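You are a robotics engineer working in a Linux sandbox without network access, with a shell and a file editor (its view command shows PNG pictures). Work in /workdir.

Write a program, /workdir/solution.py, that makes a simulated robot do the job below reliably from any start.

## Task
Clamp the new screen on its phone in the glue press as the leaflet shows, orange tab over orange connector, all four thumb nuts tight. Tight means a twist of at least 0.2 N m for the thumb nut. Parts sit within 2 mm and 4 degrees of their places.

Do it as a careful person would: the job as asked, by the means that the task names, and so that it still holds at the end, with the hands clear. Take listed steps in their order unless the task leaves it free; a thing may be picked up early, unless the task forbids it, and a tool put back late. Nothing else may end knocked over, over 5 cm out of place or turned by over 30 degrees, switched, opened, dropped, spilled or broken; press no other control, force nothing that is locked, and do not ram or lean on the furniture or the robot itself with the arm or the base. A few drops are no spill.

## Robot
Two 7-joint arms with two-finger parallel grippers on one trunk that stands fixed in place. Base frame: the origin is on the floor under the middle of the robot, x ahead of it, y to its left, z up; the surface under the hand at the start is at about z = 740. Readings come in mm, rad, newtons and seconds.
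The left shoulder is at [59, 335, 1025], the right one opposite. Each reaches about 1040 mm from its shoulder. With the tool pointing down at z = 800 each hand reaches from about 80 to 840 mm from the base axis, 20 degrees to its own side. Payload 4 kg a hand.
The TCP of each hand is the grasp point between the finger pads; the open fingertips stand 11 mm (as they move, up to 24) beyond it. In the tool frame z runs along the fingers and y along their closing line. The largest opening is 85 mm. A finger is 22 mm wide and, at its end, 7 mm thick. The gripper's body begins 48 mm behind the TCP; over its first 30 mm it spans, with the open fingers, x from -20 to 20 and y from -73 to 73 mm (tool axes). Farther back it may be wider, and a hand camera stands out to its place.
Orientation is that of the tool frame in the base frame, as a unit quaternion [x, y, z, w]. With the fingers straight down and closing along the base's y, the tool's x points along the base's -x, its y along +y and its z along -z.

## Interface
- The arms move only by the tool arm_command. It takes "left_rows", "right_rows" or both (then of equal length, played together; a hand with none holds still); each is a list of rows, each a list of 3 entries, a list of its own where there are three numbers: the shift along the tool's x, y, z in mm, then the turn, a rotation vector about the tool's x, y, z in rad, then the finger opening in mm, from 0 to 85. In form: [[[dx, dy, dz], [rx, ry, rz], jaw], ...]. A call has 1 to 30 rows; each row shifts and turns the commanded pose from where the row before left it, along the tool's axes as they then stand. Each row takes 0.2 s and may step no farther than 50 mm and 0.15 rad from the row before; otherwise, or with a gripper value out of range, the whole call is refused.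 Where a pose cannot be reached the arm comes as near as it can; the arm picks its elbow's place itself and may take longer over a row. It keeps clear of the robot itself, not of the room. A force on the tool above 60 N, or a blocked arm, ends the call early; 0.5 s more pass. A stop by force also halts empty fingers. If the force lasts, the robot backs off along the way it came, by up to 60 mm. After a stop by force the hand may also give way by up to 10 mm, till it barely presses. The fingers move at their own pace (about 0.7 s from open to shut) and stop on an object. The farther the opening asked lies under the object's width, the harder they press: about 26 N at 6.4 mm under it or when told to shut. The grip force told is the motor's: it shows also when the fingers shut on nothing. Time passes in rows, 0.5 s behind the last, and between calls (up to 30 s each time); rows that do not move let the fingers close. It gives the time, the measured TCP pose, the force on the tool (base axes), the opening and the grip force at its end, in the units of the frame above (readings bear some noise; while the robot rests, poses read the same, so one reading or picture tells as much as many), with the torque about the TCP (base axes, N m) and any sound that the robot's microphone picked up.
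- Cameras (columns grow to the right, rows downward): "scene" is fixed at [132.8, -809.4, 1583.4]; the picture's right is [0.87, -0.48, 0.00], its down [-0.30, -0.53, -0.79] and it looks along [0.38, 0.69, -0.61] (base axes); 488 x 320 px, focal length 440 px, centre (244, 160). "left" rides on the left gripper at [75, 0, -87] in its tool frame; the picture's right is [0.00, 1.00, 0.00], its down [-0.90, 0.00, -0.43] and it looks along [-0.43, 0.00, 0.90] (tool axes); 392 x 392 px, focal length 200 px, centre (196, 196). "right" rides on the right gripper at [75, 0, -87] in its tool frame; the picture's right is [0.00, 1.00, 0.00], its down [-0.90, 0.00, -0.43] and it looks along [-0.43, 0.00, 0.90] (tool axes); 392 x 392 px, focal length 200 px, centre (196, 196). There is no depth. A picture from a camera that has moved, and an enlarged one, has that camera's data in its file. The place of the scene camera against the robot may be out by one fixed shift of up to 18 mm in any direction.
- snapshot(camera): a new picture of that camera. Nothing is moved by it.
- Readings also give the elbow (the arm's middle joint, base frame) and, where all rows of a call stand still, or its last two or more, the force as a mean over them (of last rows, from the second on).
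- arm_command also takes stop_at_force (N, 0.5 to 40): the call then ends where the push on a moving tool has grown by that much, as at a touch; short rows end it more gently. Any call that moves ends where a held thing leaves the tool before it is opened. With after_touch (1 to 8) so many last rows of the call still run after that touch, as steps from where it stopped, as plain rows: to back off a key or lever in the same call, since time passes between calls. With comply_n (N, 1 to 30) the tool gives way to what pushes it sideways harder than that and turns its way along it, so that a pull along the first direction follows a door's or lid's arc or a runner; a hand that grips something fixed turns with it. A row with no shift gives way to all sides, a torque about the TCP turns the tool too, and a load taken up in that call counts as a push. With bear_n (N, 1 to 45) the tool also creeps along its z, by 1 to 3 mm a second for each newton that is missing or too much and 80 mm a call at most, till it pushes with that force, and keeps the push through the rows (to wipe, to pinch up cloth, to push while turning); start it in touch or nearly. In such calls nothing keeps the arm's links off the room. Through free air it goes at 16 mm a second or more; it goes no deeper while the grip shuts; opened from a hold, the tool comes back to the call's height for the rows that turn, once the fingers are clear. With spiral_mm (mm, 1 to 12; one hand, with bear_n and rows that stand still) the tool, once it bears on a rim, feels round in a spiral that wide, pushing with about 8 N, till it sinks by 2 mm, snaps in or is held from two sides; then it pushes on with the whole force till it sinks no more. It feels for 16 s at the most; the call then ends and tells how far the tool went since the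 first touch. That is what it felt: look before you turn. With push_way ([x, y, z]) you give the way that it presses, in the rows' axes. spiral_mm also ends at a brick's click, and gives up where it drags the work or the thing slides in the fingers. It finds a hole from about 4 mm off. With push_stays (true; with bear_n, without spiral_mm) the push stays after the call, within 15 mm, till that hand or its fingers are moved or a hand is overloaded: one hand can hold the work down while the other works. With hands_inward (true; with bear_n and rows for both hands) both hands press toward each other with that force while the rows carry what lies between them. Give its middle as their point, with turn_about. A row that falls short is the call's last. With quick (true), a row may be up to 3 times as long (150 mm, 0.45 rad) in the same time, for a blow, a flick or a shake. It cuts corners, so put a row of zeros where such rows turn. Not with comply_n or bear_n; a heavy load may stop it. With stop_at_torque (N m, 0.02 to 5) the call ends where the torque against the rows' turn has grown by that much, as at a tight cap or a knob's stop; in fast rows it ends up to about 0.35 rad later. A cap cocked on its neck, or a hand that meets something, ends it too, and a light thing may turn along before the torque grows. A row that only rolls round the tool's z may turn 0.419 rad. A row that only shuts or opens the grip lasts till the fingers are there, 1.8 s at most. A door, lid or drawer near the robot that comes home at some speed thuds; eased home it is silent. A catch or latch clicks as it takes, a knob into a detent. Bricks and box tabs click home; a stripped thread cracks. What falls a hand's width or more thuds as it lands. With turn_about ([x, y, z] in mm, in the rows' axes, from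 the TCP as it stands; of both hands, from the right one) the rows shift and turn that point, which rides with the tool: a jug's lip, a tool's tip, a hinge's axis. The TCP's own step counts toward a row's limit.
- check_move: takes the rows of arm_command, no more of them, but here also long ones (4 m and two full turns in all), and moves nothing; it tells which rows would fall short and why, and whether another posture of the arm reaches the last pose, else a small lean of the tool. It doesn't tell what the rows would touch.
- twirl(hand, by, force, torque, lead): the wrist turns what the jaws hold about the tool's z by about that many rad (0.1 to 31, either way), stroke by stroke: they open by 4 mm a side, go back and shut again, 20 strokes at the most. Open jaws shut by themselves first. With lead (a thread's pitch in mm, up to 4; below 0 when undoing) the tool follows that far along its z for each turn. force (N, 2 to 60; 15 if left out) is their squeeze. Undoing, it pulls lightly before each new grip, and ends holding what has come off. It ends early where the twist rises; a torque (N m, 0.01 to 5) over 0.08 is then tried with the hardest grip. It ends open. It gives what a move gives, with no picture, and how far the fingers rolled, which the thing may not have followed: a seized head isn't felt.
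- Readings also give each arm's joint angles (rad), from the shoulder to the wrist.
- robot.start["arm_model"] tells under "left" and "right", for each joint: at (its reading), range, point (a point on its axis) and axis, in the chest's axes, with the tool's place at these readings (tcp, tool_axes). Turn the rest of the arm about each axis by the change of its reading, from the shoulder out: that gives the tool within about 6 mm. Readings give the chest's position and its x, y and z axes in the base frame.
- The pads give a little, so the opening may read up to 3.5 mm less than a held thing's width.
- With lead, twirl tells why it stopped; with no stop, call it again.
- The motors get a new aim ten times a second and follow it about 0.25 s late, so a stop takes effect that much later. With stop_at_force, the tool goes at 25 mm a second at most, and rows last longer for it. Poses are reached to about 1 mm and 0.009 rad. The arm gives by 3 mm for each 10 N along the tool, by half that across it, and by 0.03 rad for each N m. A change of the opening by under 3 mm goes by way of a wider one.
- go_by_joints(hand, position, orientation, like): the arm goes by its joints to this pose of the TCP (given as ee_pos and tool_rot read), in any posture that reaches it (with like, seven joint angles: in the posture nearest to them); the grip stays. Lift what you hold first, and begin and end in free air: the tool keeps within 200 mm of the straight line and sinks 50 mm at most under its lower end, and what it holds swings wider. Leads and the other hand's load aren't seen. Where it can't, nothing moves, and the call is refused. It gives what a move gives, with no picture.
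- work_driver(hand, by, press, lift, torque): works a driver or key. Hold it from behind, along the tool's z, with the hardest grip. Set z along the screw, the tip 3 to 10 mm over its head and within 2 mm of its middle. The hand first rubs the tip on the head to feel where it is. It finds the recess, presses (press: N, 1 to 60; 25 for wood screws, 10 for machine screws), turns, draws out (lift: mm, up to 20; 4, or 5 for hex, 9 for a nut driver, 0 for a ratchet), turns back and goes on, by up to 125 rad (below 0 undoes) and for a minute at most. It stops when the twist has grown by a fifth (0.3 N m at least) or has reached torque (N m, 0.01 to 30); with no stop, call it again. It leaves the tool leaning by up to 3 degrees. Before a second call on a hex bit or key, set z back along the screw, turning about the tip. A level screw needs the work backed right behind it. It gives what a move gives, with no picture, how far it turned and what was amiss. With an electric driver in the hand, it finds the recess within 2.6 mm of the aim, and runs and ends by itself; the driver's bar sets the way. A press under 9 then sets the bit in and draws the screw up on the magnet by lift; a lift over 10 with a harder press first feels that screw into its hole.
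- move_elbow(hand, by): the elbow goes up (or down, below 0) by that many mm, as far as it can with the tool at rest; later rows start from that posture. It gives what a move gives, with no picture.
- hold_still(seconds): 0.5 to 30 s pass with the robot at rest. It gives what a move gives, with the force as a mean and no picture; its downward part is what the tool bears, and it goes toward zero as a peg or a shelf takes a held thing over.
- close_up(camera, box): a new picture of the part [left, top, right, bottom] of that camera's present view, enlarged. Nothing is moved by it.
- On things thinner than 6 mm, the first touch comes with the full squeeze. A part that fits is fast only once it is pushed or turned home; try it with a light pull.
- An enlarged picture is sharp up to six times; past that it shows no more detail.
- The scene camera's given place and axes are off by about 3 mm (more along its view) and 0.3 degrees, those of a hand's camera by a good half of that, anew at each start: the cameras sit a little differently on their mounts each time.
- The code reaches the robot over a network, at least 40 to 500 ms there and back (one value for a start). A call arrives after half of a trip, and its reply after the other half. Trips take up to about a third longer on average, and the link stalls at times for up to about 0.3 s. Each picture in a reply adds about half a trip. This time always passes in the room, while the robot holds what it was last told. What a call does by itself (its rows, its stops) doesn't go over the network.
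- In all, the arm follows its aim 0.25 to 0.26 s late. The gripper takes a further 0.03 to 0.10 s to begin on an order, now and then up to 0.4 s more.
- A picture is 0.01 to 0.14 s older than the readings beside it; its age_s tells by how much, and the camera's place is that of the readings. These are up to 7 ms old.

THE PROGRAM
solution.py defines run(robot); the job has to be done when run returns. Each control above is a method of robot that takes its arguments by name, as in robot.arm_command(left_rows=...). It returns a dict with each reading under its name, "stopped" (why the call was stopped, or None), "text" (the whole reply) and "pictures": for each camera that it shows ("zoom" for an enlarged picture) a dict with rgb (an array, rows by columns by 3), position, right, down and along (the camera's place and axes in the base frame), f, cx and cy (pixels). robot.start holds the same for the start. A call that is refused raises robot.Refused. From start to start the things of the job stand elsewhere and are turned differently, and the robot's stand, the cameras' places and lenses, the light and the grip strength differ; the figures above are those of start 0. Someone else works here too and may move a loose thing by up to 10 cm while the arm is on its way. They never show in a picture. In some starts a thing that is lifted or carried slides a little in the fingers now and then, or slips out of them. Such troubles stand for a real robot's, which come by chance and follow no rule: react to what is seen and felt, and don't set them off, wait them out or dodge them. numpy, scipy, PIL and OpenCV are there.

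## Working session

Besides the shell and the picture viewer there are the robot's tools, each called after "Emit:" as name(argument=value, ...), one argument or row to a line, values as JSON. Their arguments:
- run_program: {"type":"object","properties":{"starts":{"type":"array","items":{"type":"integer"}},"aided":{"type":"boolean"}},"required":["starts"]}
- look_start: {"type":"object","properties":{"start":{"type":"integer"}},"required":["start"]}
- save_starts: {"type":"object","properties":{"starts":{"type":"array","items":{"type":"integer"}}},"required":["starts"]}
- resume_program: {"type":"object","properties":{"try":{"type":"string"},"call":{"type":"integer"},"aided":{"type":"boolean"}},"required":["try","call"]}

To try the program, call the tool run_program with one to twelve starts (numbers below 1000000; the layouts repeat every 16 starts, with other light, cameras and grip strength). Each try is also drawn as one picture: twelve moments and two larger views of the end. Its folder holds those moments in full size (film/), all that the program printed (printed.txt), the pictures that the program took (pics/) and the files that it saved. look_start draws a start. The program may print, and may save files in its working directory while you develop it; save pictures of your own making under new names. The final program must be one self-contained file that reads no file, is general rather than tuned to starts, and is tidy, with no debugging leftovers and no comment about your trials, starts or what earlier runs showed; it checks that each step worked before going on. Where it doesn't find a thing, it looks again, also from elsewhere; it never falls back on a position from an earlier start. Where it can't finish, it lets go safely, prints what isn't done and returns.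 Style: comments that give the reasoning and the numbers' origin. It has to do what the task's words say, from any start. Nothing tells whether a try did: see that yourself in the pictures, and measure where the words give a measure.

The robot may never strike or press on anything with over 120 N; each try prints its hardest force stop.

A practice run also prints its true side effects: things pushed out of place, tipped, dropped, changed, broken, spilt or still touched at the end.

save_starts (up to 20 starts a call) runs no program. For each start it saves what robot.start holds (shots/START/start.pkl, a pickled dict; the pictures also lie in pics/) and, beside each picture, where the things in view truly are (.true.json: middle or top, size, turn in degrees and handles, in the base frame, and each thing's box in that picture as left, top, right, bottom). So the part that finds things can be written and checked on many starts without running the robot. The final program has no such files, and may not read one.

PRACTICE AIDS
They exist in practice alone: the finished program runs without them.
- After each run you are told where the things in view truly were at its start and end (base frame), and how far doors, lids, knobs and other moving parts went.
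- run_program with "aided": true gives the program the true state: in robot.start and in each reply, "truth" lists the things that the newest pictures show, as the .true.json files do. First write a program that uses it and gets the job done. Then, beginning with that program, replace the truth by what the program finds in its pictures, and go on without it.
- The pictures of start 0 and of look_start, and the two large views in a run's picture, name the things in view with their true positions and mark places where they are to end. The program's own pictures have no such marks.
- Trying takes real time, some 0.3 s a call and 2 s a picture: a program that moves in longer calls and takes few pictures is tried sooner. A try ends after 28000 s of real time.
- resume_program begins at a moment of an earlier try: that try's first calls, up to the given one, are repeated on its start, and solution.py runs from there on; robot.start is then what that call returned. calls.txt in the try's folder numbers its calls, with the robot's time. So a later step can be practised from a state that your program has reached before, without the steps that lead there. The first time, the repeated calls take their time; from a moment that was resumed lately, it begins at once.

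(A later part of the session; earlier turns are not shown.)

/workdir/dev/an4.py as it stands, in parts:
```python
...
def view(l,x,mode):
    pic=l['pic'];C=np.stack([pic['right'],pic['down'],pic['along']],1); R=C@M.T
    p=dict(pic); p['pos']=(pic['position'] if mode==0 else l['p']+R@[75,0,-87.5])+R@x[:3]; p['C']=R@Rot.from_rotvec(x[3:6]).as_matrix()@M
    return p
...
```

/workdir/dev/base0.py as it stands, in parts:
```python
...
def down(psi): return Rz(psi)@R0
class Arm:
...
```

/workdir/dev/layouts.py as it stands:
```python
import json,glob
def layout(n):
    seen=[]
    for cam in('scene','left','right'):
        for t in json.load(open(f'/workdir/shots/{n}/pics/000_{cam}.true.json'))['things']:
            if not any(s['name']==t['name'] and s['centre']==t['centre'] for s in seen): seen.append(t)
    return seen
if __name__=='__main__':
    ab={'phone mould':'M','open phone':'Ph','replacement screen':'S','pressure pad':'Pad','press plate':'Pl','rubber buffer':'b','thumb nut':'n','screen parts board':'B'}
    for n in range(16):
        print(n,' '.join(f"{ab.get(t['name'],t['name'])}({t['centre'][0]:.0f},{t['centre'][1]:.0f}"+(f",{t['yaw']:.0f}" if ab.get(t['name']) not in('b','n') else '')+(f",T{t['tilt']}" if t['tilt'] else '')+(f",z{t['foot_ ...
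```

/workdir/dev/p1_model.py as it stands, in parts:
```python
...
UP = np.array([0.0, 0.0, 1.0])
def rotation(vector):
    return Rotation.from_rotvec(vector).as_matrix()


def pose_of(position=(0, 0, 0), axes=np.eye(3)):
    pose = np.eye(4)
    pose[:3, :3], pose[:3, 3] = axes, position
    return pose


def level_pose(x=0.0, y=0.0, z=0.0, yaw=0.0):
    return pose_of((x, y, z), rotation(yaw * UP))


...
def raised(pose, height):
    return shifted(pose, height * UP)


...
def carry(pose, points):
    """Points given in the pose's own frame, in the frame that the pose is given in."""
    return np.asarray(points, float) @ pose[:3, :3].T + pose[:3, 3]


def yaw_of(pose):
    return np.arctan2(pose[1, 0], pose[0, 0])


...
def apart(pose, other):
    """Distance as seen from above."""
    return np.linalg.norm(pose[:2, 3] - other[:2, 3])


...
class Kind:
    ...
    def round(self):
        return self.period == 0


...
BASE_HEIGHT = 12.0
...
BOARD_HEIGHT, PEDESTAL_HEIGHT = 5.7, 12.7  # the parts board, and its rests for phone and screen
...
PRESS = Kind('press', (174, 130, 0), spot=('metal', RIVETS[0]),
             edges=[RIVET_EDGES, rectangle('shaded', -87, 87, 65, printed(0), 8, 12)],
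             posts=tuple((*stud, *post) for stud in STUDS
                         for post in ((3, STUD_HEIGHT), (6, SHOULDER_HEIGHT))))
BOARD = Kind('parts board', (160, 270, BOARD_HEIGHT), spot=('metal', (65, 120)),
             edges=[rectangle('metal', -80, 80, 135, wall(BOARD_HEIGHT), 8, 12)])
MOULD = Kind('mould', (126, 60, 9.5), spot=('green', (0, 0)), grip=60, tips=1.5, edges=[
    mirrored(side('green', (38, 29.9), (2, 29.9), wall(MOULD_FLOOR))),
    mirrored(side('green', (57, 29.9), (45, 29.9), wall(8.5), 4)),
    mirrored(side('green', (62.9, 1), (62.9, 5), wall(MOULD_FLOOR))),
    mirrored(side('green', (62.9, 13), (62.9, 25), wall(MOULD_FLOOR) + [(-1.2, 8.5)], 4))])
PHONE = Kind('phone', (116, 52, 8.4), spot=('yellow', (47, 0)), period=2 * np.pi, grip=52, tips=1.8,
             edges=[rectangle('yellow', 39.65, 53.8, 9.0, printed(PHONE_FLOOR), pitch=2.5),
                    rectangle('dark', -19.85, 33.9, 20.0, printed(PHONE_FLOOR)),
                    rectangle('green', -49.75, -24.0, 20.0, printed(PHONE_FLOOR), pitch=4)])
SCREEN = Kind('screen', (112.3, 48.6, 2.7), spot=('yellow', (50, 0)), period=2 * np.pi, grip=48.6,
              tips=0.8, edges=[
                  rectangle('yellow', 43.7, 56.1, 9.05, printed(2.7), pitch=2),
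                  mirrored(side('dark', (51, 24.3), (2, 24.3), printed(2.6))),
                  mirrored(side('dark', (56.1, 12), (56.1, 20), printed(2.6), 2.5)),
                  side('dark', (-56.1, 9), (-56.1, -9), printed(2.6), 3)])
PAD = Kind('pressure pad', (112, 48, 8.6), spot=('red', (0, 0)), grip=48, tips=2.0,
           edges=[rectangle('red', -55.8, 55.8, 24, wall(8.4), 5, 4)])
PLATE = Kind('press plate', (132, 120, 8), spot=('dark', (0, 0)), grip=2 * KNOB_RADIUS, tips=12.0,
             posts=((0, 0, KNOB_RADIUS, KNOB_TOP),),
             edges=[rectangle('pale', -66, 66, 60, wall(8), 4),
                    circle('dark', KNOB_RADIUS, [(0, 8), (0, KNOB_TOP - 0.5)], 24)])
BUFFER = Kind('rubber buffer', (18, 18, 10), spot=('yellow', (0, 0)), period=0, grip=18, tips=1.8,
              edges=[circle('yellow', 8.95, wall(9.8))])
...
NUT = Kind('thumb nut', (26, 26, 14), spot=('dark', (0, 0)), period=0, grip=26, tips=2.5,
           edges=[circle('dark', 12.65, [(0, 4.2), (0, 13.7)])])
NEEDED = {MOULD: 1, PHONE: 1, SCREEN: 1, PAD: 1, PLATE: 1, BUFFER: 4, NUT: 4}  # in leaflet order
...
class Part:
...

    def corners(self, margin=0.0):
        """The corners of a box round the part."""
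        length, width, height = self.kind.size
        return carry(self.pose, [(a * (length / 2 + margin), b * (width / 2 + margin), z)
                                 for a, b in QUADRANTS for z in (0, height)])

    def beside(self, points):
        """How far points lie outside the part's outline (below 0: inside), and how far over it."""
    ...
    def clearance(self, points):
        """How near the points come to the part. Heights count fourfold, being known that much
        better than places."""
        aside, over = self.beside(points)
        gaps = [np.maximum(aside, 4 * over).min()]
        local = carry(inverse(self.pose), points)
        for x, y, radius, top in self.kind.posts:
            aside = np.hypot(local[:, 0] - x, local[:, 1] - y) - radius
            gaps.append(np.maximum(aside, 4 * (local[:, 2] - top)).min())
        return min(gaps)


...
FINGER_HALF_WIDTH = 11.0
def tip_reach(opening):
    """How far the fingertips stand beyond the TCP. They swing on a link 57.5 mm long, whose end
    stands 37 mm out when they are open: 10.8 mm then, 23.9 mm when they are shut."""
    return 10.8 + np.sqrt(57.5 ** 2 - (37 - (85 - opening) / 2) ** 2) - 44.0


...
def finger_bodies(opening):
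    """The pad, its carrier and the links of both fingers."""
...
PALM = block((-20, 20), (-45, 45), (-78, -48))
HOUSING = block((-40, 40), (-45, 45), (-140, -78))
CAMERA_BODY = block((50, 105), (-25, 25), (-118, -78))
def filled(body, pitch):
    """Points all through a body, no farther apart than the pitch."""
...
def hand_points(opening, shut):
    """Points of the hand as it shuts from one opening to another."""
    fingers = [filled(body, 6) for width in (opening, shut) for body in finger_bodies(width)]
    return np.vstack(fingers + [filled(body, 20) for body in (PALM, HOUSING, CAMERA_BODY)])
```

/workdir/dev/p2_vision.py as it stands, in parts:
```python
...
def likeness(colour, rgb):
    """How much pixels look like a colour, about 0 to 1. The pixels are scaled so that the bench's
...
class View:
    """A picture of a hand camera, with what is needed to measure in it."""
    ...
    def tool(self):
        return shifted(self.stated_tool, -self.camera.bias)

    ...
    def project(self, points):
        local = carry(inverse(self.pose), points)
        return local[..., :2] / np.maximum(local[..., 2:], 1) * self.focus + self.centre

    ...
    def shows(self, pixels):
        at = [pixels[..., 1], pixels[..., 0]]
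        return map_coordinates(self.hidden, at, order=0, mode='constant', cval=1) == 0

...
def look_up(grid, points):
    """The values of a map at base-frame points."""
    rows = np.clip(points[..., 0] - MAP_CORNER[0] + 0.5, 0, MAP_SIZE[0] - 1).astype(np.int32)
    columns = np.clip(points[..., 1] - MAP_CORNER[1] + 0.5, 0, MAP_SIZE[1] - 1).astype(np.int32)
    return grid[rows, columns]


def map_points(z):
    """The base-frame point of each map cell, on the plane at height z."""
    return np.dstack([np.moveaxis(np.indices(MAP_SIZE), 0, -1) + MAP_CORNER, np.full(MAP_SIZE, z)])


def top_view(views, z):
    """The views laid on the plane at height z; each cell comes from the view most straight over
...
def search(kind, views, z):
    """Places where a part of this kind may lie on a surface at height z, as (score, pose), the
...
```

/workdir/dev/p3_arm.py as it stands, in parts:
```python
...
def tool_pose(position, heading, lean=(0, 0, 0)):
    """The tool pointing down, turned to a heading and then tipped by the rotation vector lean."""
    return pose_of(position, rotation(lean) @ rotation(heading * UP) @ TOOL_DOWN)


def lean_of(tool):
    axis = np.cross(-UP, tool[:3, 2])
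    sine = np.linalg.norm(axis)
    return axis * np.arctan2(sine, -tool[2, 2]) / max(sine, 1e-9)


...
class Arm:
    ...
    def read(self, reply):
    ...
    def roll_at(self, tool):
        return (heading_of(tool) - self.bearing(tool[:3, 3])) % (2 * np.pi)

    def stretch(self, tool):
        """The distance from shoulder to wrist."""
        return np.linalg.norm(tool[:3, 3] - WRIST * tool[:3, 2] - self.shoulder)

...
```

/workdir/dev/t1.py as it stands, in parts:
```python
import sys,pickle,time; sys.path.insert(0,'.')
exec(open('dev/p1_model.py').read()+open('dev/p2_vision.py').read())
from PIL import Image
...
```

View /workdir/pics/m1.png

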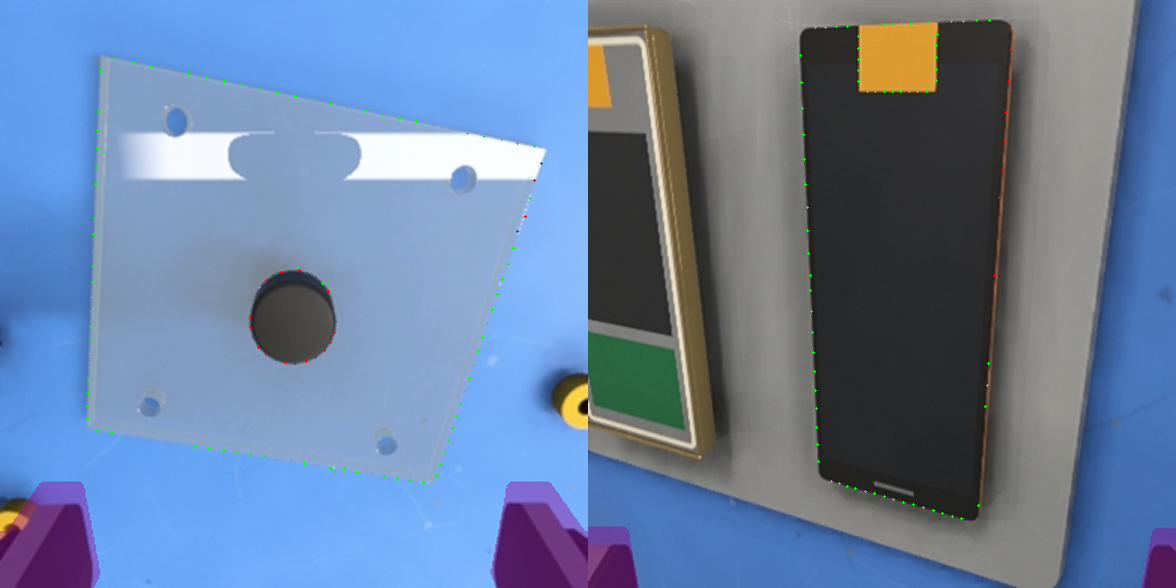

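```bash
cd /workdir; python3 - <<'E'
s=open('dev/p1_model.py').read()
s=s.replace("    return Rotation.from_rotvec(vector).as_matrix()","    return cv2.Rodrigues(np.array(vector, float))[0]")
open('dev/p1_model.py','w').write(s)
E
cat > dev/p4_plan.py <<'E'
# ------------------------------------------------------------------------------------------------
# What is known of the bench
# ------------------------------------------------------------------------------------------------

# Doubts about a pose, along and about the part's own axes.
ANY_POSE = (8, 8, 5, 0.1, 0.1, 0.1)
LYING_FLAT = (8, 8, 0.02, 1e-4, 1e-4, 0.1)
SEEN = 0.55  # a part counts as seen where this share of its edges fits


class Bench:
    def __init__(self):
        self.table = 740.0  # roughly; a touch on the press tells it exactly
        self.press = self.board = None
        self.loose, self.placed = [], []
        self.room = self.bare = None  # maps: distance from tall things, and from all but bare bench

    @property
    def parts(self):
        return [part for part in (self.press, self.board) if part] + self.loose + self.placed

    @property
    def top(self):
        """The height of the highest thing that a hand has to pass over."""
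        return max(part.pose[2, 3] + max([part.kind.size[2]] + [p[3] for p in part.kind.posts])
                   for part in self.parts)

    def on_press(self, height, stud=(0, 0)):
        return self.press.pose @ level_pose(*stud, height)

    def missing(self):
        """The kinds of which fewer parts are known than the job needs."""
        known = [part.kind for part in self.loose + self.placed]
        return [kind for kind, count in NEEDED.items() if known.count(kind) < count]

    def locate(self, kind, views, guess, reach):
        """Fits a part's pose. One that seems to lie flat on a known surface is fitted as lying
        there, which is more exact. Returns the pose and the share of edges that fit."""
        pose, share = fit(kind, views, guess, ANY_POSE, reach)
        surfaces = self.table + np.array([0, BOARD_HEIGHT, PEDESTAL_HEIGHT, BASE_HEIGHT][:3 + kind.round])
        surface = surfaces[np.argmin(abs(surfaces - pose[2, 3]))]
        if abs(surface - pose[2, 3]) < 3:
            flat = level_pose(*pose[:2, 3], surface, yaw_of(pose))
            flat, flat_share = fit(kind, views, flat, LYING_FLAT, 2.5)
            if flat_share > share - 0.05:
                return flat, flat_share
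        return pose, share

    def find_press(self, views):
        for _, guess in search(PRESS, views, self.table + BASE_HEIGHT)[:3]:
            pose, share = fit(PRESS, views, guess, LYING_FLAT, 5)
            if share > 0.1:
                # The leaflet shows the orange ends at the right, which is towards -y.
                self.press = Part(PRESS, pose @ level_pose(yaw=np.pi * (pose[1, 0] > 0)))
                return

    def find_loose(self, views):
        """Looks for each part that isn't known, large ones first: the orange tab would pass for a
        buffer and the plate's knob for a nut, but they lie inside the outlines found before."""
        if not self.board:
            for score, guess in search(BOARD, views, self.table)[:1]:
                if score > 0.6:
                    self.board = Part(BOARD, fit(BOARD, views, guess, LYING_FLAT)[0])
        for kind in self.missing():
            if kind.round and self.room is None:
                self.draw_maps(views)
            heights = [0, PEDESTAL_HEIGHT] + [part.pose[2, 3] + 8 - self.table
                                              for part in self.placed if not part.kind.round][-1:]
            places = [place for z in heights for place in search(kind, views, self.table + z)]
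            for score, guess in sorted(places, key=lambda place: -place[0]):
                if score < 0.45 or kind not in self.missing():
                    break
                if self.taken(kind, guess):
                    continue
                near = sorted(views, key=lambda view: -self.sees(view, Part(kind, guess)))[:3]
                pose, share = self.locate(kind, near, guess, 6)
                if share > 0.35 and not self.taken(kind, pose):
                    self.loose.append(Part(kind, pose))
        if self.room is None:
            self.draw_maps(views)

    @staticmethod
    def sees(view, part):
        """How well a view shows a part: how much of it, and how near."""
        return view.shows(view.project(part.corners())).mean() - apart(view.pose, part.pose) / 1000

    def taken(self, kind, pose):
        """Whether what seems a part at this pose is rather a piece of something known."""
        if kind.round and look_up(self.room, pose[:3, 3]) < -10:
            return True
        for other in self.loose + self.placed:
            if other.kind is kind or (other.kind is PLATE and kind is NUT):
                if apart(other.pose, pose) < 0.8 * kind.size[1]:
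                    return True
            elif other.kind in (PHONE, SCREEN) and (kind.round or other in self.loose):
                if other.beside(pose[:3, 3])[0] < 3:
                    return True
        return False

    def draw_maps(self, views):
        """All that is neither blue bench, dark floor nor a known part is taken to be tall: the
        wall, the leaflet on its stand, the rack."""
        def distance_from(area):
            return cv2.distanceTransform(1 - area.astype(np.uint8), cv2.DIST_L2, 3)

        rgb, points = top_view(views, self.table), map_points(self.table)
        lit = rgb.max(-1) > 0.25
        blue = likeness('blue', rgb) > 0.5
        strange = lit & ~blue
        for part in self.parts:
            strange &= part.beside(points)[0] > 12
        tall = cv2.morphologyEx(strange.astype(np.uint8), cv2.MORPH_CLOSE, np.ones((5, 5)))
        tall = cv2.morphologyEx(tall, cv2.MORPH_OPEN, np.ones((33, 33)))  # wider than a nut
        self.room = distance_from(tall) - distance_from(1 - tall)
        self.bare = distance_from(cv2.medianBlur((~(lit & blue)).astype(np.uint8), 5))

    def free_spot(self, kind):
        """A clear place in front of the robot, where both hands reach straight down."""
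        spots = np.array(list(product(range(380, 640, 10), range(-200, 210, 10), [self.table])))
        gaps = np.min([part.beside(spots)[0] for part in self.parts] + [look_up(self.bare, spots)], 0)
        gaps = np.minimum(gaps, np.hypot(*kind.size[:2]) / 2 + 45)
        best = np.argmax(gaps - 0.02 * np.linalg.norm(spots - (540, 0, self.table), axis=1))
        return level_pose(*spots[best], yaw_of(self.press.pose))

    def crowding(self, points, obstacles):
        """The cost of having the hand's points where they are; infinite if they touch a thing."""
        gaps = np.array([part.clearance(points) for part in obstacles]
                        + [4 * (points[:, 2].min() - self.table)])
        if gaps.min() < 1:
            return np.inf
        tall = look_up(self.room, points).min()
        return 0.05 * (np.maximum(8 - gaps, 0) ** 2).sum() + 0.05 * max(25 - tall, 0)


# ------------------------------------------------------------------------------------------------
# Choosing hand and grip. Costs only rank the choices; 1 is about as bad as a lean of 8 degrees.
# ------------------------------------------------------------------------------------------------

FINGER_ROOM = 10.0  # the fingers come and go with 5 mm to spare on each side
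LEANS = np.radians([0, 5, 10, 15, 20])
FIRST_SWING = 0.7   # a nut is set on with room to turn it by twice this angle


@lru_cache(maxsize=None)
def holds(kind):
    """The ways to grip a kind of part, as (cost, the tool's pose in the part's frame). The tool
    may lean about the line along which its fingers close, so that the pads stay upright."""
    by_middle = kind.round or kind is PLATE  # a round thing is gripped, from any side
    headings = np.arange(0, 2 * np.pi, np.pi / 12) if by_middle else (0, np.pi)
    leans = LEANS if by_middle else np.r_[LEANS, -LEANS[1:]]
    shifts = (0, -4, 4) if by_middle else (0, -10, 10, -20, 20)
    ways = []
    for heading, lean, shift, lift in product(headings, leans, shifts, (0, 1.2)[:2 - kind.round]):
        # The height sets the fingertips' lower corner at kind.tips.
        height = tip_reach(kind.grip) * np.cos(lean) + FINGER_HALF_WIDTH * abs(np.sin(lean))
        # A leaning pad meets the part nearer to that corner; half of this is made up for.
        slant = (height - 5) * np.tan(lean) / 2
        if by_middle and abs(shift - slant) > 7:
            continue
        hold = tool_pose((shift + slant, 0, kind.tips + lift + height), 0, (0, lean, 0))
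        cost = 7 * abs(lean) + abs(shift) * (0.12 if by_middle else 0.03) + lift
        ways.append((cost, level_pose(yaw=heading) @ hold))
    return ways


def awkwardness(arm, tool):
    """The cost of a pose for an arm; infinite where the arm doesn't get there."""
    over_the_middle = -arm.side * tool[1, 3]
    if (arm.stretch(raised(tool, 15)) > REACH - 3 or over_the_middle > 220
            or not LEAST_ROLL <= arm.roll_at(tool) <= MOST_ROLL):
        return np.inf
    inward = -tool[:2, 2] @ (tool[:2, 3] - arm.shoulder[:2]) / apart(tool, pose_of(arm.shoulder))
    return 0.002 * over_the_middle + 10 * max(inward, 0)  # an inward lean swings the elbow out


def rolled(arm, pose, hold, roll):
    """A round part's pose, turned about the vertical so that the tool that holds it has this roll."""
    turn = rotation((roll - arm.roll_at(pose @ hold)) * UP)
    return pose_of(pose[:3, 3], turn @ pose[:3, :3])


@dataclass
class Plan:
    cost: float
    arm: Arm
    part: Part
    hold: np.ndarray  # the tool's pose in the part's frame
    goal: np.ndarray  # the part's pose at the end


def best_plan(bench, arms, part, goal, obstacles=()):
    """The easiest way to bring a part to a goal with one grip, or None."""
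    kind, options = part.kind, []
    swing = FIRST_SWING if kind is NUT and goal[2, 3] > bench.table + 1 else 0
    for arm, (cost, hold) in product(arms, holds(kind)):
        pick = part.pose @ hold
        cost += awkwardness(arm, pick)
        if cost == np.inf:
            continue
        if kind.round:  # with the camera on the far side, a lean is outward
            ends = [rolled(arm, goal, hold, np.pi + swing)]
            cost += np.inf if arm.stretch(rolled(arm, goal, hold, np.pi - swing) @ hold) > REACH else 0
        else:
            ends = [goal @ level_pose(yaw=yaw) for yaw in np.arange(0, 6, kind.period)]
        for end in ends:
            rolls = arm.roll, arm.roll_at(pick), arm.roll_at(end @ hold)
            # The orange end is best seen from the camera's side, the tool's +x.
            seen_badly = kind in (PHONE, SCREEN) and hold[0, 0] < 0
            total = cost + awkwardness(arm, end @ hold) + 0.1 * abs(np.diff(rolls)).sum() + seen_badly
            options.append(Plan(total, arm, part, hold, end))

    # Clearance takes long to work out, so only for plans that can still win.
    points = hand_points(kind.grip + FINGER_ROOM, kind.grip)
    others = [other for other in (*bench.parts, *obstacles) if other is not part]
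    best = None
    for plan in sorted(options, key=lambda plan: plan.cost):
        if plan.cost >= (best.cost if best else np.inf):
            break
        for pose in (part.pose, plan.goal):
            near = [other for other in others if other.beside(pose[:3, 3])[0] < 110
                    and not (other in bench.placed and other.beside(pose[:3, 3])[0] < 0)]
            if plan.cost < np.inf:
                plan.cost += bench.crowding(carry(pose @ plan.hold, points), near)
        if plan.cost < (best.cost if best else np.inf):
            best = plan
    return best


E
cat > dev/t4.py <<'E'
# planner on the true layouts
import sys,pickle,time; sys.path.insert(0,'.'); sys.path.insert(0,'dev')
exec(''.join(open(f'dev/{p}.py').read() for p in('p1_model','p2_vision','p3_arm','p4_plan')))
from layouts import layout
np.set_printoptions(precision=1,suppress=True,linewidth=170)
K={'phone mould':MOULD,'open phone':PHONE,'replacement screen':SCREEN,'pressure pad':PAD,'press plate':PLATE,'rubber buffer':BUFFER,'thumb nut':NUT,'screen parts board':BOARD}
class R: pass
for n in range(16):
    r=R(); r.start=pickle.load(open(f'shots/{n}/start.pkl','rb'))
    arms=[Arm(r,h) for h in('left','right')]
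    b=Bench()
    v=[View(r.start['pictures'][a.name],a.camera,85) for a in arms]
    t=time.time(); res=search(PRESS,v,752); b.find_press(v)
    print(n,[(round(s,2),p[:2,3].round().tolist(),round(np.degrees(yaw_of(p)))) for s,p in res[:3]],b.press and b.press.pose[:2,3],round(time.time()-t,1))
E
python3 dev/t4.py
```

```text
0 [(np.float64(0.56), [675.0, 98.0], 90)] [676.1  98.7] 1.2
1 [(np.float64(0.44), [626.0, 150.0], 90), (np.float64(0.39), [733.0, 147.0], 88)] [623.7 149.4] 1.5
2 [(np.float64(0.54), [676.0, 99.0], 89)] [676.   99.1] 1.3
3 [(np.float64(0.71), [622.0, 100.0], 90)] [623.7 101.7] 1.4
4 [(np.float64(0.46), [625.0, 49.0], 89)] [626.4  48.9] 1.5
5 [(np.float64(0.5), [721.0, 52.0], 90)] [725.   50.2] 1.5
6 [(np.float64(0.6), [623.0, 51.0], 90), (np.float64(0.45), [736.0, 48.0], 88)] [624.8  49. ] 1.4
7 [(np.float64(0.7), [676.0, 103.0], 90), (np.float64(0.39), [358.0, 263.0], 0), (np.float64(0.39), [574.0, -371.0], 89)] [673.9 100.3] 1.8
8 [(np.float64(0.57), [621.0, 48.0], 90)] [625.2  48.1] 1.3
9 [(np.float64(0.43), [676.0, 49.0], 90)] [676.7  48.8] 1.8
10 [(np.float64(0.55), [626.0, 48.0], 90), (np.float64(0.36), [748.0, -10.0], 152), (np.float64(0.36), [492.0, -402.0], 178)] [624.9  47.5] 1.7
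11 [(np.float64(0.64), [624.0, 47.0], 90)] [623.7  48.8] 2.2
12 [(np.float64(0.63), [677.0, 102.0], 90)] [674.7 102.2] 1.9
13 [(np.float64(0.57), [525.0, 50.0], 90), (np.float64(0.42), [648.0, -554.0], 91), (np.float64(0.36), [524.0, -103.0], 89)] [525.9  48.7] 1.9
14 [(np.float64(0.66), [623.0, 49.0], 91)] [624.9  47.6] 1.2
15 [(np.float64(0.65), [674.0, 98.0], 90)] [673.4  98.7] 1.8
```

```bash
cd /workdir; cat > dev/t4.py <<'E'
# planner on the true layouts
import sys,pickle,time; sys.path.insert(0,'.'); sys.path.insert(0,'dev')
exec(''.join(open(f'dev/{p}.py').read() for p in('p1_model','p2_vision','p3_arm','p4_plan')))
from layouts import layout
np.set_printoptions(precision=1,suppress=True,linewidth=170)
K={'phone mould':MOULD,'open phone':PHONE,'replacement screen':SCREEN,'pressure pad':PAD,'press plate':PLATE,'rubber buffer':BUFFER,'thumb nut':NUT,'screen parts board':BOARD}
PR=[(675,100),(625,150),(675,100),(625,100),(625,50),(725,50),(625,50),(675,100),(625,50),(675,50),(625,50),(625,50),(675,100),(525,50),(625,50),(675,100)]
class R: pass
def tell(p):
    if p is None: return 'NONE'
    pk=p.part.pose@p.hold
    return f'{p.arm.name[0]}{np.degrees(np.linalg.norm(lean_of(p.hold))):.0f}/{p.cost:.1f}'
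for n in range(16):
    r=R(); r.start=pickle.load(open(f'shots/{n}/start.pkl','rb'))
    arms=[Arm(r,h) for h in('left','right')]
    b=Bench(); b.press=Part(PRESS,level_pose(*PR[n],752,-np.pi/2)); b.room=np.full(MAP_SIZE,100.); b.bare=b.room
    for t in layout(n):
        if t['name'] in K:
            k=K[t['name']]; z={PHONE:752.7,SCREEN:752.7}.get(k,745.7 if t['foot_top_z'][0]>743 else 740)
            if t['tilt']: z=746
            p=Part(k,level_pose(*t['centre'][:2],z,np.radians(t['yaw'])))
            if k is BOARD: b.board=p
            else: b.loose.append(p)
    t0=time.time(); out=[]
    for k,h in((MOULD,0),(PHONE,5),(SCREEN,12.3),(PAD,15),(PLATE,23.6)):
        part=[p for p in b.loose if p.kind is k][0]
        pl=best_plan(b,arms,part,b.on_press(h)); out.append(k.name[-5:]+':'+tell(pl))
        b.loose.remove(part); part.pose=b.on_press(h); b.placed.append(part)
    for k,h in((BUFFER,31.6),(NUT,49.1)):
        for stud in sorted(STUDS,key=lambda s:-apart(b.on_press(0,s),pose_of(arms[1].shoulder))):
            pls=[best_plan(b,arms,p,b.on_press(h,stud)) for p in b.loose if p.kind is k]
            ok=[p for p in pls if p]
            if ok: pl=min(ok,key=lambda p:p.cost); part=pl.part; out.append(k.name[-3:]+':'+tell(pl))
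            else:
                part=[p for p in b.loose if p.kind is k][0]; spot=b.free_spot(k)
                pl=best_plan(b,arms,part,spot); out.append(f'{k.name[-3:]}{part.pose[:2,3]}RELAY '+tell(pl)); part.pose=spot
                out.append(tell(best_plan(b,arms,part,b.on_press(h,stud))))
            b.loose.remove(part); part.pose=b.on_press(h,stud); b.placed.append(part)
    print(n,' '.join(out),round(time.time()-t0,1))
E
python3 dev/t4.py
```

```text
0 mould:l15/4.6 phone:l0/-0.7 creen:l0/-0.7 e pad:l0/0.0 plate:r5/1.3 fer:l0/0.1 fer:l0/0.4 fer:l0/0.3 fer:r0/0.2 nut:l0/-0.3 nut:l0/0.6 nut:l0/0.6 nut:r0/-0.2 12.0
1 mould:l0/-0.5 phone:l0/-0.9 creen:l0/-0.9 e pad:l0/-0.0 plate:l0/-0.2 fer:l0/-0.3 fer:l0/0.6 fer:l0/0.5 fer:r0/0.4 nut:l0/-0.0 nut:l0/0.3 nut:l0/0.2 nut:r0/0.0 8.8
2 mould:l0/0.2 phone:l0/-0.7 creen:l0/-0.7 e pad:l0/-0.2 plate:r5/1.3 fer:l0/0.4 fer:l0/0.7 fer:r5/1.0 fer:l10/1.5 nut:l0/0.1 nut:l0/0.5 nut:l0/0.3 nut:l5/0.6 7.2
3 mould:l0/-0.4 phone:l0/-0.4 creen:l0/-0.4 e pad:l0/-0.3 plate:r0/-0.1 fer:l0/0.3 fer:l0/0.5 fer:r0/0.4 fer:l0/0.6 nut:l0/-0.2 nut:l0/0.4 nut:r0/0.1 nut:r0/0.3 11.4
4 mould:l0/-0.4 phone:l0/-0.4 creen:l0/-0.4 e pad:r0/0.2 plate:r0/-0.2 fer:l0/0.3 fer:r0/0.1 fer:r0/0.4 fer:l0/2.6 nut:l0/-0.0 nut:r0/-0.3 nut:r0/-0.2 nut:r0/0.2 19.2
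5 mould:l0/-0.1 phone:l0/-0.5 creen:l0/-0.5 e pad:l0/0.1 plate:r10/1.2 fer:l5/1.1 fer:r15/1.9 fer:l0/0.7 fer[811.  60.]RELAY NONE l0/0.5 nut:l10/1.6 nut:r20/2.1 nut:r10/1.1 nut:r0/-0.2 7.8
6 mould:l0/-0.0 phone:l0/-0.5 creen:l0/-0.6 e pad:l0/-0.1 plate:r0/-0.1 fer:l0/0.5 fer:r0/-0.1 fer:r0/0.4 fer:r5/0.9 nut:l0/0.2 nut:r0/-0.3 nut:l5/0.7 nut:r10/1.5 8.3
7 mould:l0/-0.7 phone:l0/-0.7 creen:l0/-0.8 e pad:l0/0.4 plate:r10/1.7 fer:l0/-0.2 fer:l0/0.5 fer:r5/1.0 fer:r0/0.4 nut:l0/0.0 nut:l0/0.6 nut:r5/1.0 nut[757.  38.]RELAY NONE l0/0.2 14.6
8 mould:l0/-0.2 phone:l0/-0.5 creen:l0/-0.5 e pad:r0/0.1 plate:r0/-0.2 fer:l0/0.3 fer:r0/-0.1 fer:r0/0.6 fer[549.  77.]RELAY NONE r0/0.4 nut:l0/0.1 nut:r0/-0.3 nut:r0/0.0 nut:r0/0.8 45.1
9 mould:l0/-0.0 phone:l0/-0.4 creen:l0/-0.5 e pad:l0/0.2 plate:r0/0.5 fer:l0/0.5 fer:r5/0.8 fer:r0/0.4 fer:r0/0.3 nut:l5/1.0 nut:r10/0.9 nut:r0/-0.0 nut:r10/1.6 7.5
10 mould:l0/0.1 phone:l0/-0.5 creen:l0/-0.5 e pad:r10/4.0 plate:r0/-0.2 fer:l0/0.5 fer:r0/-0.0 fer:r0/0.3 fer:r0/0.2 nut:l0/0.3 nut:r0/-0.3 nut:r0/-0.1 nut:r0/0.1 11.5
11 mould:l0/-0.1 phone:l0/-0.5 creen:l0/-0.5 e pad:r0/0.2 plate:r0/-0.2 fer:l0/0.2 fer:r0/-0.1 fer:r0/0.3 fer:l5/1.6 nut:l0/-0.1 nut:r0/-0.4 nut:r0/-0.1 nut:r0/-0.1 10.8
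12 mould:l0/-0.4 phone:l0/-0.6 creen:l0/-0.6 e pad:r10/1.5 plate:r10/1.3 fer:l0/0.2 fer:l0/0.5 fer:l0/0.4 fer:r0/0.4 nut:l0/-0.0 nut:l0/0.5 nut:l5/1.0 nut:l10/1.4 11.9
13 mould:l0/-0.5 phone:l0/-0.6 creen:l0/-0.6 e pad:l0/0.2 plate:r0/-0.1 fer:r0/0.1 fer:r0/-0.0 fer:l0/0.2 fer:r0/0.4 nut:r0/-0.1 nut:r0/-0.3 nut:r0/-0.0 nut:r0/-0.2 15.9
14 mould:l0/-0.2 phone:l0/-0.5 creen:l0/-0.5 e pad:l5/0.6 plate:r0/-0.2 fer:l0/0.2 fer:r0/-0.1 fer:r0/0.3 fer:r0/0.2 nut:l0/-0.2 nut:r0/-0.4 nut:l0/0.1 nut:r0/0.0 15.9
15 mould:l0/-0.3 phone:l0/-0.7 creen:l0/-0.7 e pad:l0/-0.1 plate:r5/1.3 fer:l0/-0.1 fer:l0/0.5 fer:l0/0.6 fer:l15/2.1 nut:l0/-0.3 nut:l0/0.4 nut:r5/1.1 nut:r0/-0.2 10.6
```

```bash
cd /workdir; python3 - <<'E'
s=open('dev/p4_plan.py').read()
s=s.replace('''        gaps = np.array([part.clearance(points) for part in obstacles]
                        + [4 * (points[:, 2].min() - self.table)])
        if gaps.min() < 1:
            return np.inf
        tall = look_up(self.room, points).min()
        return 0.05 * (np.maximum(8 - gaps, 0) ** 2).sum() + 0.05 * max(25 - tall, 0)
''','''        gaps = np.array([part.clearance(points) for part in obstacles]
                        + [4 * (points[:, 2].min() - self.table)])
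        if gaps.min() < 1:
            return np.inf
        tall = look_up(self.room, points).min()
        return 0.08 * (np.maximum(6 - gaps, 0) ** 2).sum() + 0.05 * max(25 - tall, 0)
''')
s=s.replace('''        return max(part.pose[2, 3] + max([part.kind.size[2]] + [p[3] for p in part.kind.posts])
                   for part in self.parts)''','''        return max(part.top for part in self.parts)''')
s=s.replace('''        pose, share = fit(kind, views, guess, ANY_POSE, reach)
        surfaces = self.table + np.array([0, BOARD_HEIGHT, PEDESTAL_HEIGHT, BASE_HEIGHT][:3 + kind.round])
''','''        if kind.round:  # its turn is free, so the grips tried can be parallel to the press's sides
            guess = level_pose(*guess[:3, 3], yaw_of(self.press.pose))
        pose, share = fit(kind, views, guess, ANY_POSE, reach)
        highest = PEDESTAL_HEIGHT if kind in (PHONE, SCREEN) else BASE_HEIGHT
        surfaces = self.table + np.array([0, BOARD_HEIGHT, highest])
''')
s=s.replace('''            flat = level_pose(*pose[:2, 3], surface, yaw_of(pose))
''','''            flat = level_pose(*pose[:2, 3], surface, yaw_of(guess if kind.round else pose))
''')
s=s.replace('''    if (arm.stretch(raised(tool, 15)) > REACH - 3 or over_the_middle > 220
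            or not LEAST_ROLL <= arm.roll_at(tool) <= MOST_ROLL):
        return np.inf
''','''    short = arm.stretch(raised(tool, 15)) - (REACH - 3)  # each mm of it tips the tool by 0.2 degrees
    if short > slack or over_the_middle > 220 or not LEAST_ROLL <= arm.roll_at(tool) <= MOST_ROLL:
        return np.inf
''').replace("def awkwardness(arm, tool):","def awkwardness(arm, tool, slack=0):").replace('''    return 0.002 * over_the_middle + 10 * max(inward, 0)  # an inward lean swings the elbow out''','''    # An inward lean swings the elbow out.
    return 0.002 * over_the_middle + 10 * max(inward, 0) + 0.4 * max(short, 0)''').replace("cost += awkwardness(arm, pick)","cost += awkwardness(arm, pick, slack=12)")
a=s.index("    # Clearance takes long")
s=s[:a]+'''    # Clearance takes long to work out, so only for plans that can still win.
    points = hand_points(kind.grip + FINGER_ROOM, kind.grip)
    at_start, at_goal = [bench.around(part, pose) + list(obstacles) for pose in (part.pose, goal)]
    best = None
    for plan in sorted(options, key=lambda plan: plan.cost):
        if plan.cost >= (best.cost if best else np.inf):
            break
        plan.cost += bench.crowding(carry(part.pose @ plan.hold, points), at_start)
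        if plan.cost < (best.cost if best else np.inf):
            plan.cost += bench.crowding(carry(plan.goal @ plan.hold, points), at_goal)
        if plan.cost < (best.cost if best else np.inf):
            best = plan
    return best


'''
s=s.replace('''    def crowding(self''','''    def around(self, part, pose):
        """What a hand must keep off when it holds the part at this pose. The stack that the part
        lies on is no such thing: its layers are made to be gripped where they lie."""
        gaps = {other: other.beside(pose[:3, 3])[0] for other in self.parts if other is not part}
        return [other for other, gap in gaps.items()
                if gap < 100 and not (gap < 0 and other in self.placed)]

    def crowding(self''')
open('dev/p4_plan.py','w').write(s)
s=open('dev/p1_model.py').read()
s=s.replace('''    def corners(self, margin=0.0):''','''    @property
    def top(self):
        return max(self.corners()[:, 2].max(), *(self.pose[2, 3] + top for *_, top in self.kind.posts), 0)

    def corners(self, margin=0.0):''')
s=s.replace('''        aside, over = self.beside(points)
        gaps''','''        points = points[points[:, 2] < self.top + 2]
        if len(points) == 0:
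            return 8.0
        aside, over = self.beside(points)
        gaps''').replace('''"""How near the points come to the part. Heights''','''"""How near the points come to the part, if within 8 mm. Heights''')
s=s.replace('''    fingers = [filled(body, 6) for width in (opening, shut) for body in finger_bodies(width)]
    return np.vstack(fingers + [filled(body, 20) for body in (PALM, HOUSING, CAMERA_BODY)])''','''    fingers = [filled(body, 6) for width in (opening, shut) for body in finger_bodies(width)]
    return np.vstack(fingers + [filled(body, 20) for body in (PALM, HOUSING, CAMERA_BODY)])''')
open('dev/p1_model.py','w').write(s)
s=open('dev/t4.py').read()
s=s.replace("np.radians(t['yaw'])))","-np.pi/2 if k.round else np.radians(t['yaw'])))")
open('dev/t4.py','w').write(s)
E
python3 dev/t4.py
```

```text
0 mould:l10/2.9 phone:l0/-0.7 creen:l0/-0.7 e pad:l0/0.0 plate:r5/1.3 fer:l0/-0.1 fer:l0/0.2 fer:l0/0.0 fer:r0/-0.1 nut:l0/-0.3 nut:l0/0.3 nut:l0/0.2 nut:r0/-0.2 11.0
1 mould:l0/-0.9 phone:l0/-0.9 creen:l0/-0.9 e pad:l0/-0.0 plate:l0/-0.2 fer:l0/-0.5 fer:l0/0.4 fer:l0/0.3 fer:r0/0.2 nut:l0/-0.4 nut:l0/0.3 nut:l0/0.2 nut:r0/0.0 12.3
2 mould:l0/-0.2 phone:l0/-0.7 creen:l0/-0.7 e pad:l0/-0.2 plate:r5/1.3 fer:l0/0.1 fer:l0/0.5 fer:r5/0.8 fer:l10/1.3 nut:l0/0.1 nut:l0/0.5 nut:l0/0.3 nut:l5/0.6 9.0
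3 mould:l0/-0.7 phone:l0/-0.4 creen:l0/-0.4 e pad:l0/-0.3 plate:r0/-0.1 fer:l0/0.1 fer:l0/0.3 fer:l0/0.1 fer:r0/-0.0 nut:l0/-0.2 nut:l0/0.4 nut:r0/0.1 nut:r0/0.3 12.4
4 mould:l0/-0.7 phone:l0/-0.4 creen:l0/-0.4 e pad:r0/0.2 plate:r0/-0.2 fer:l0/0.0 fer:r0/-0.1 fer:r0/0.1 fer:l0/1.5 nut:l0/-0.0 nut:r0/-0.3 nut:r0/-0.2 nut:r0/0.2 13.6
5 mould:l0/-0.5 phone:l0/-0.5 creen:l0/-0.5 e pad:l0/0.1 plate:r10/1.2 fer:l5/0.9 fer:r15/1.7 fer:l0/0.5 fer:l15/4.0 nut:l10/1.6 nut:r20/2.1 nut:r10/1.1 nut:r0/-0.2 9.0
6 mould:l0/-0.4 phone:l0/-0.5 creen:l0/-0.6 e pad:l0/-0.1 plate:r0/-0.1 fer:l0/0.1 fer:r0/-0.3 fer:r0/0.2 fer:r5/0.7 nut:l0/0.2 nut:r0/-0.3 nut:l5/0.7 nut:r10/1.4 8.9
7 mould:l0/-0.9 phone:l0/-0.7 creen:l0/-0.8 e pad:l0/0.1 plate:r10/1.7 fer:l0/-0.4 fer:l0/0.2 fer:r5/0.7 fer:r0/0.1 nut:l0/0.0 nut:l0/0.6 nut:r5/1.0 nut:l5/4.4 10.6
8 mould:l0/-0.4 phone:l0/-0.5 creen:l0/-0.5 e pad:r0/0.1 plate:r0/-0.2 fer:l0/0.0 fer:r0/-0.3 fer:r0/0.4 fer:l5/3.3 nut:l0/0.1 nut:r0/-0.3 nut:r0/0.0 nut:r0/0.6 22.9
9 mould:l0/-0.4 phone:l0/-0.4 creen:l0/-0.5 e pad:l0/0.2 plate:r0/0.5 fer:l0/0.3 fer:r5/0.5 fer:r0/0.2 fer:r0/0.1 nut:l5/1.0 nut:r10/0.9 nut:r0/-0.0 nut:r10/1.6 9.6
10 mould:l0/-0.3 phone:l0/-0.5 creen:l0/-0.5 e pad:r10/3.0 plate:r0/-0.2 fer:l0/0.3 fer:r0/-0.2 fer:r0/0.0 fer:r0/0.0 nut:l0/0.3 nut:r0/-0.3 nut:r0/-0.1 nut:r0/0.1 10.6
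11 mould:l0/-0.5 phone:l0/-0.5 creen:l0/-0.5 e pad:r0/0.2 plate:r0/-0.2 fer:l0/-0.1 fer:r0/-0.3 fer:r0/0.0 fer:l5/1.4 nut:l0/-0.1 nut:r0/-0.4 nut:r0/-0.1 nut:r0/-0.1 9.5
12 mould:l0/-0.8 phone:l0/-0.6 creen:l0/-0.6 e pad:r10/1.5 plate:r10/1.3 fer:l0/-0.1 fer:l0/0.3 fer:l0/0.1 fer:r0/0.2 nut:l0/-0.0 nut:l0/0.5 nut:l5/1.0 nut:l10/1.4 9.2
13 mould:l0/-0.7 phone:l0/-0.6 creen:l0/-0.6 e pad:l0/0.2 plate:r0/-0.1 fer:r0/-0.1 fer:r0/-0.2 fer:l0/-0.0 fer:r0/0.1 nut:r0/-0.1 nut:r0/-0.3 nut:r0/-0.0 nut:r0/-0.2 12.1
14 mould:l0/-0.4 phone:l0/-0.5 creen:l0/-0.5 e pad:l5/0.6 plate:r0/-0.2 fer:l0/-0.0 fer:r0/-0.4 fer:r0/0.1 fer:r0/0.0 nut:l0/-0.2 nut:r0/-0.4 nut:l0/0.1 nut:r0/0.0 12.3
15 mould:l0/-0.7 phone:l0/-0.7 creen:l0/-0.7 e pad:l0/-0.1 plate:r5/1.3 fer:l0/-0.4 fer:l0/0.3 fer:l0/0.3 fer:l15/1.9 nut:l0/-0.3 nut:l0/0.4 nut:r5/1.1 nut:r0/-0.2 8.8
```

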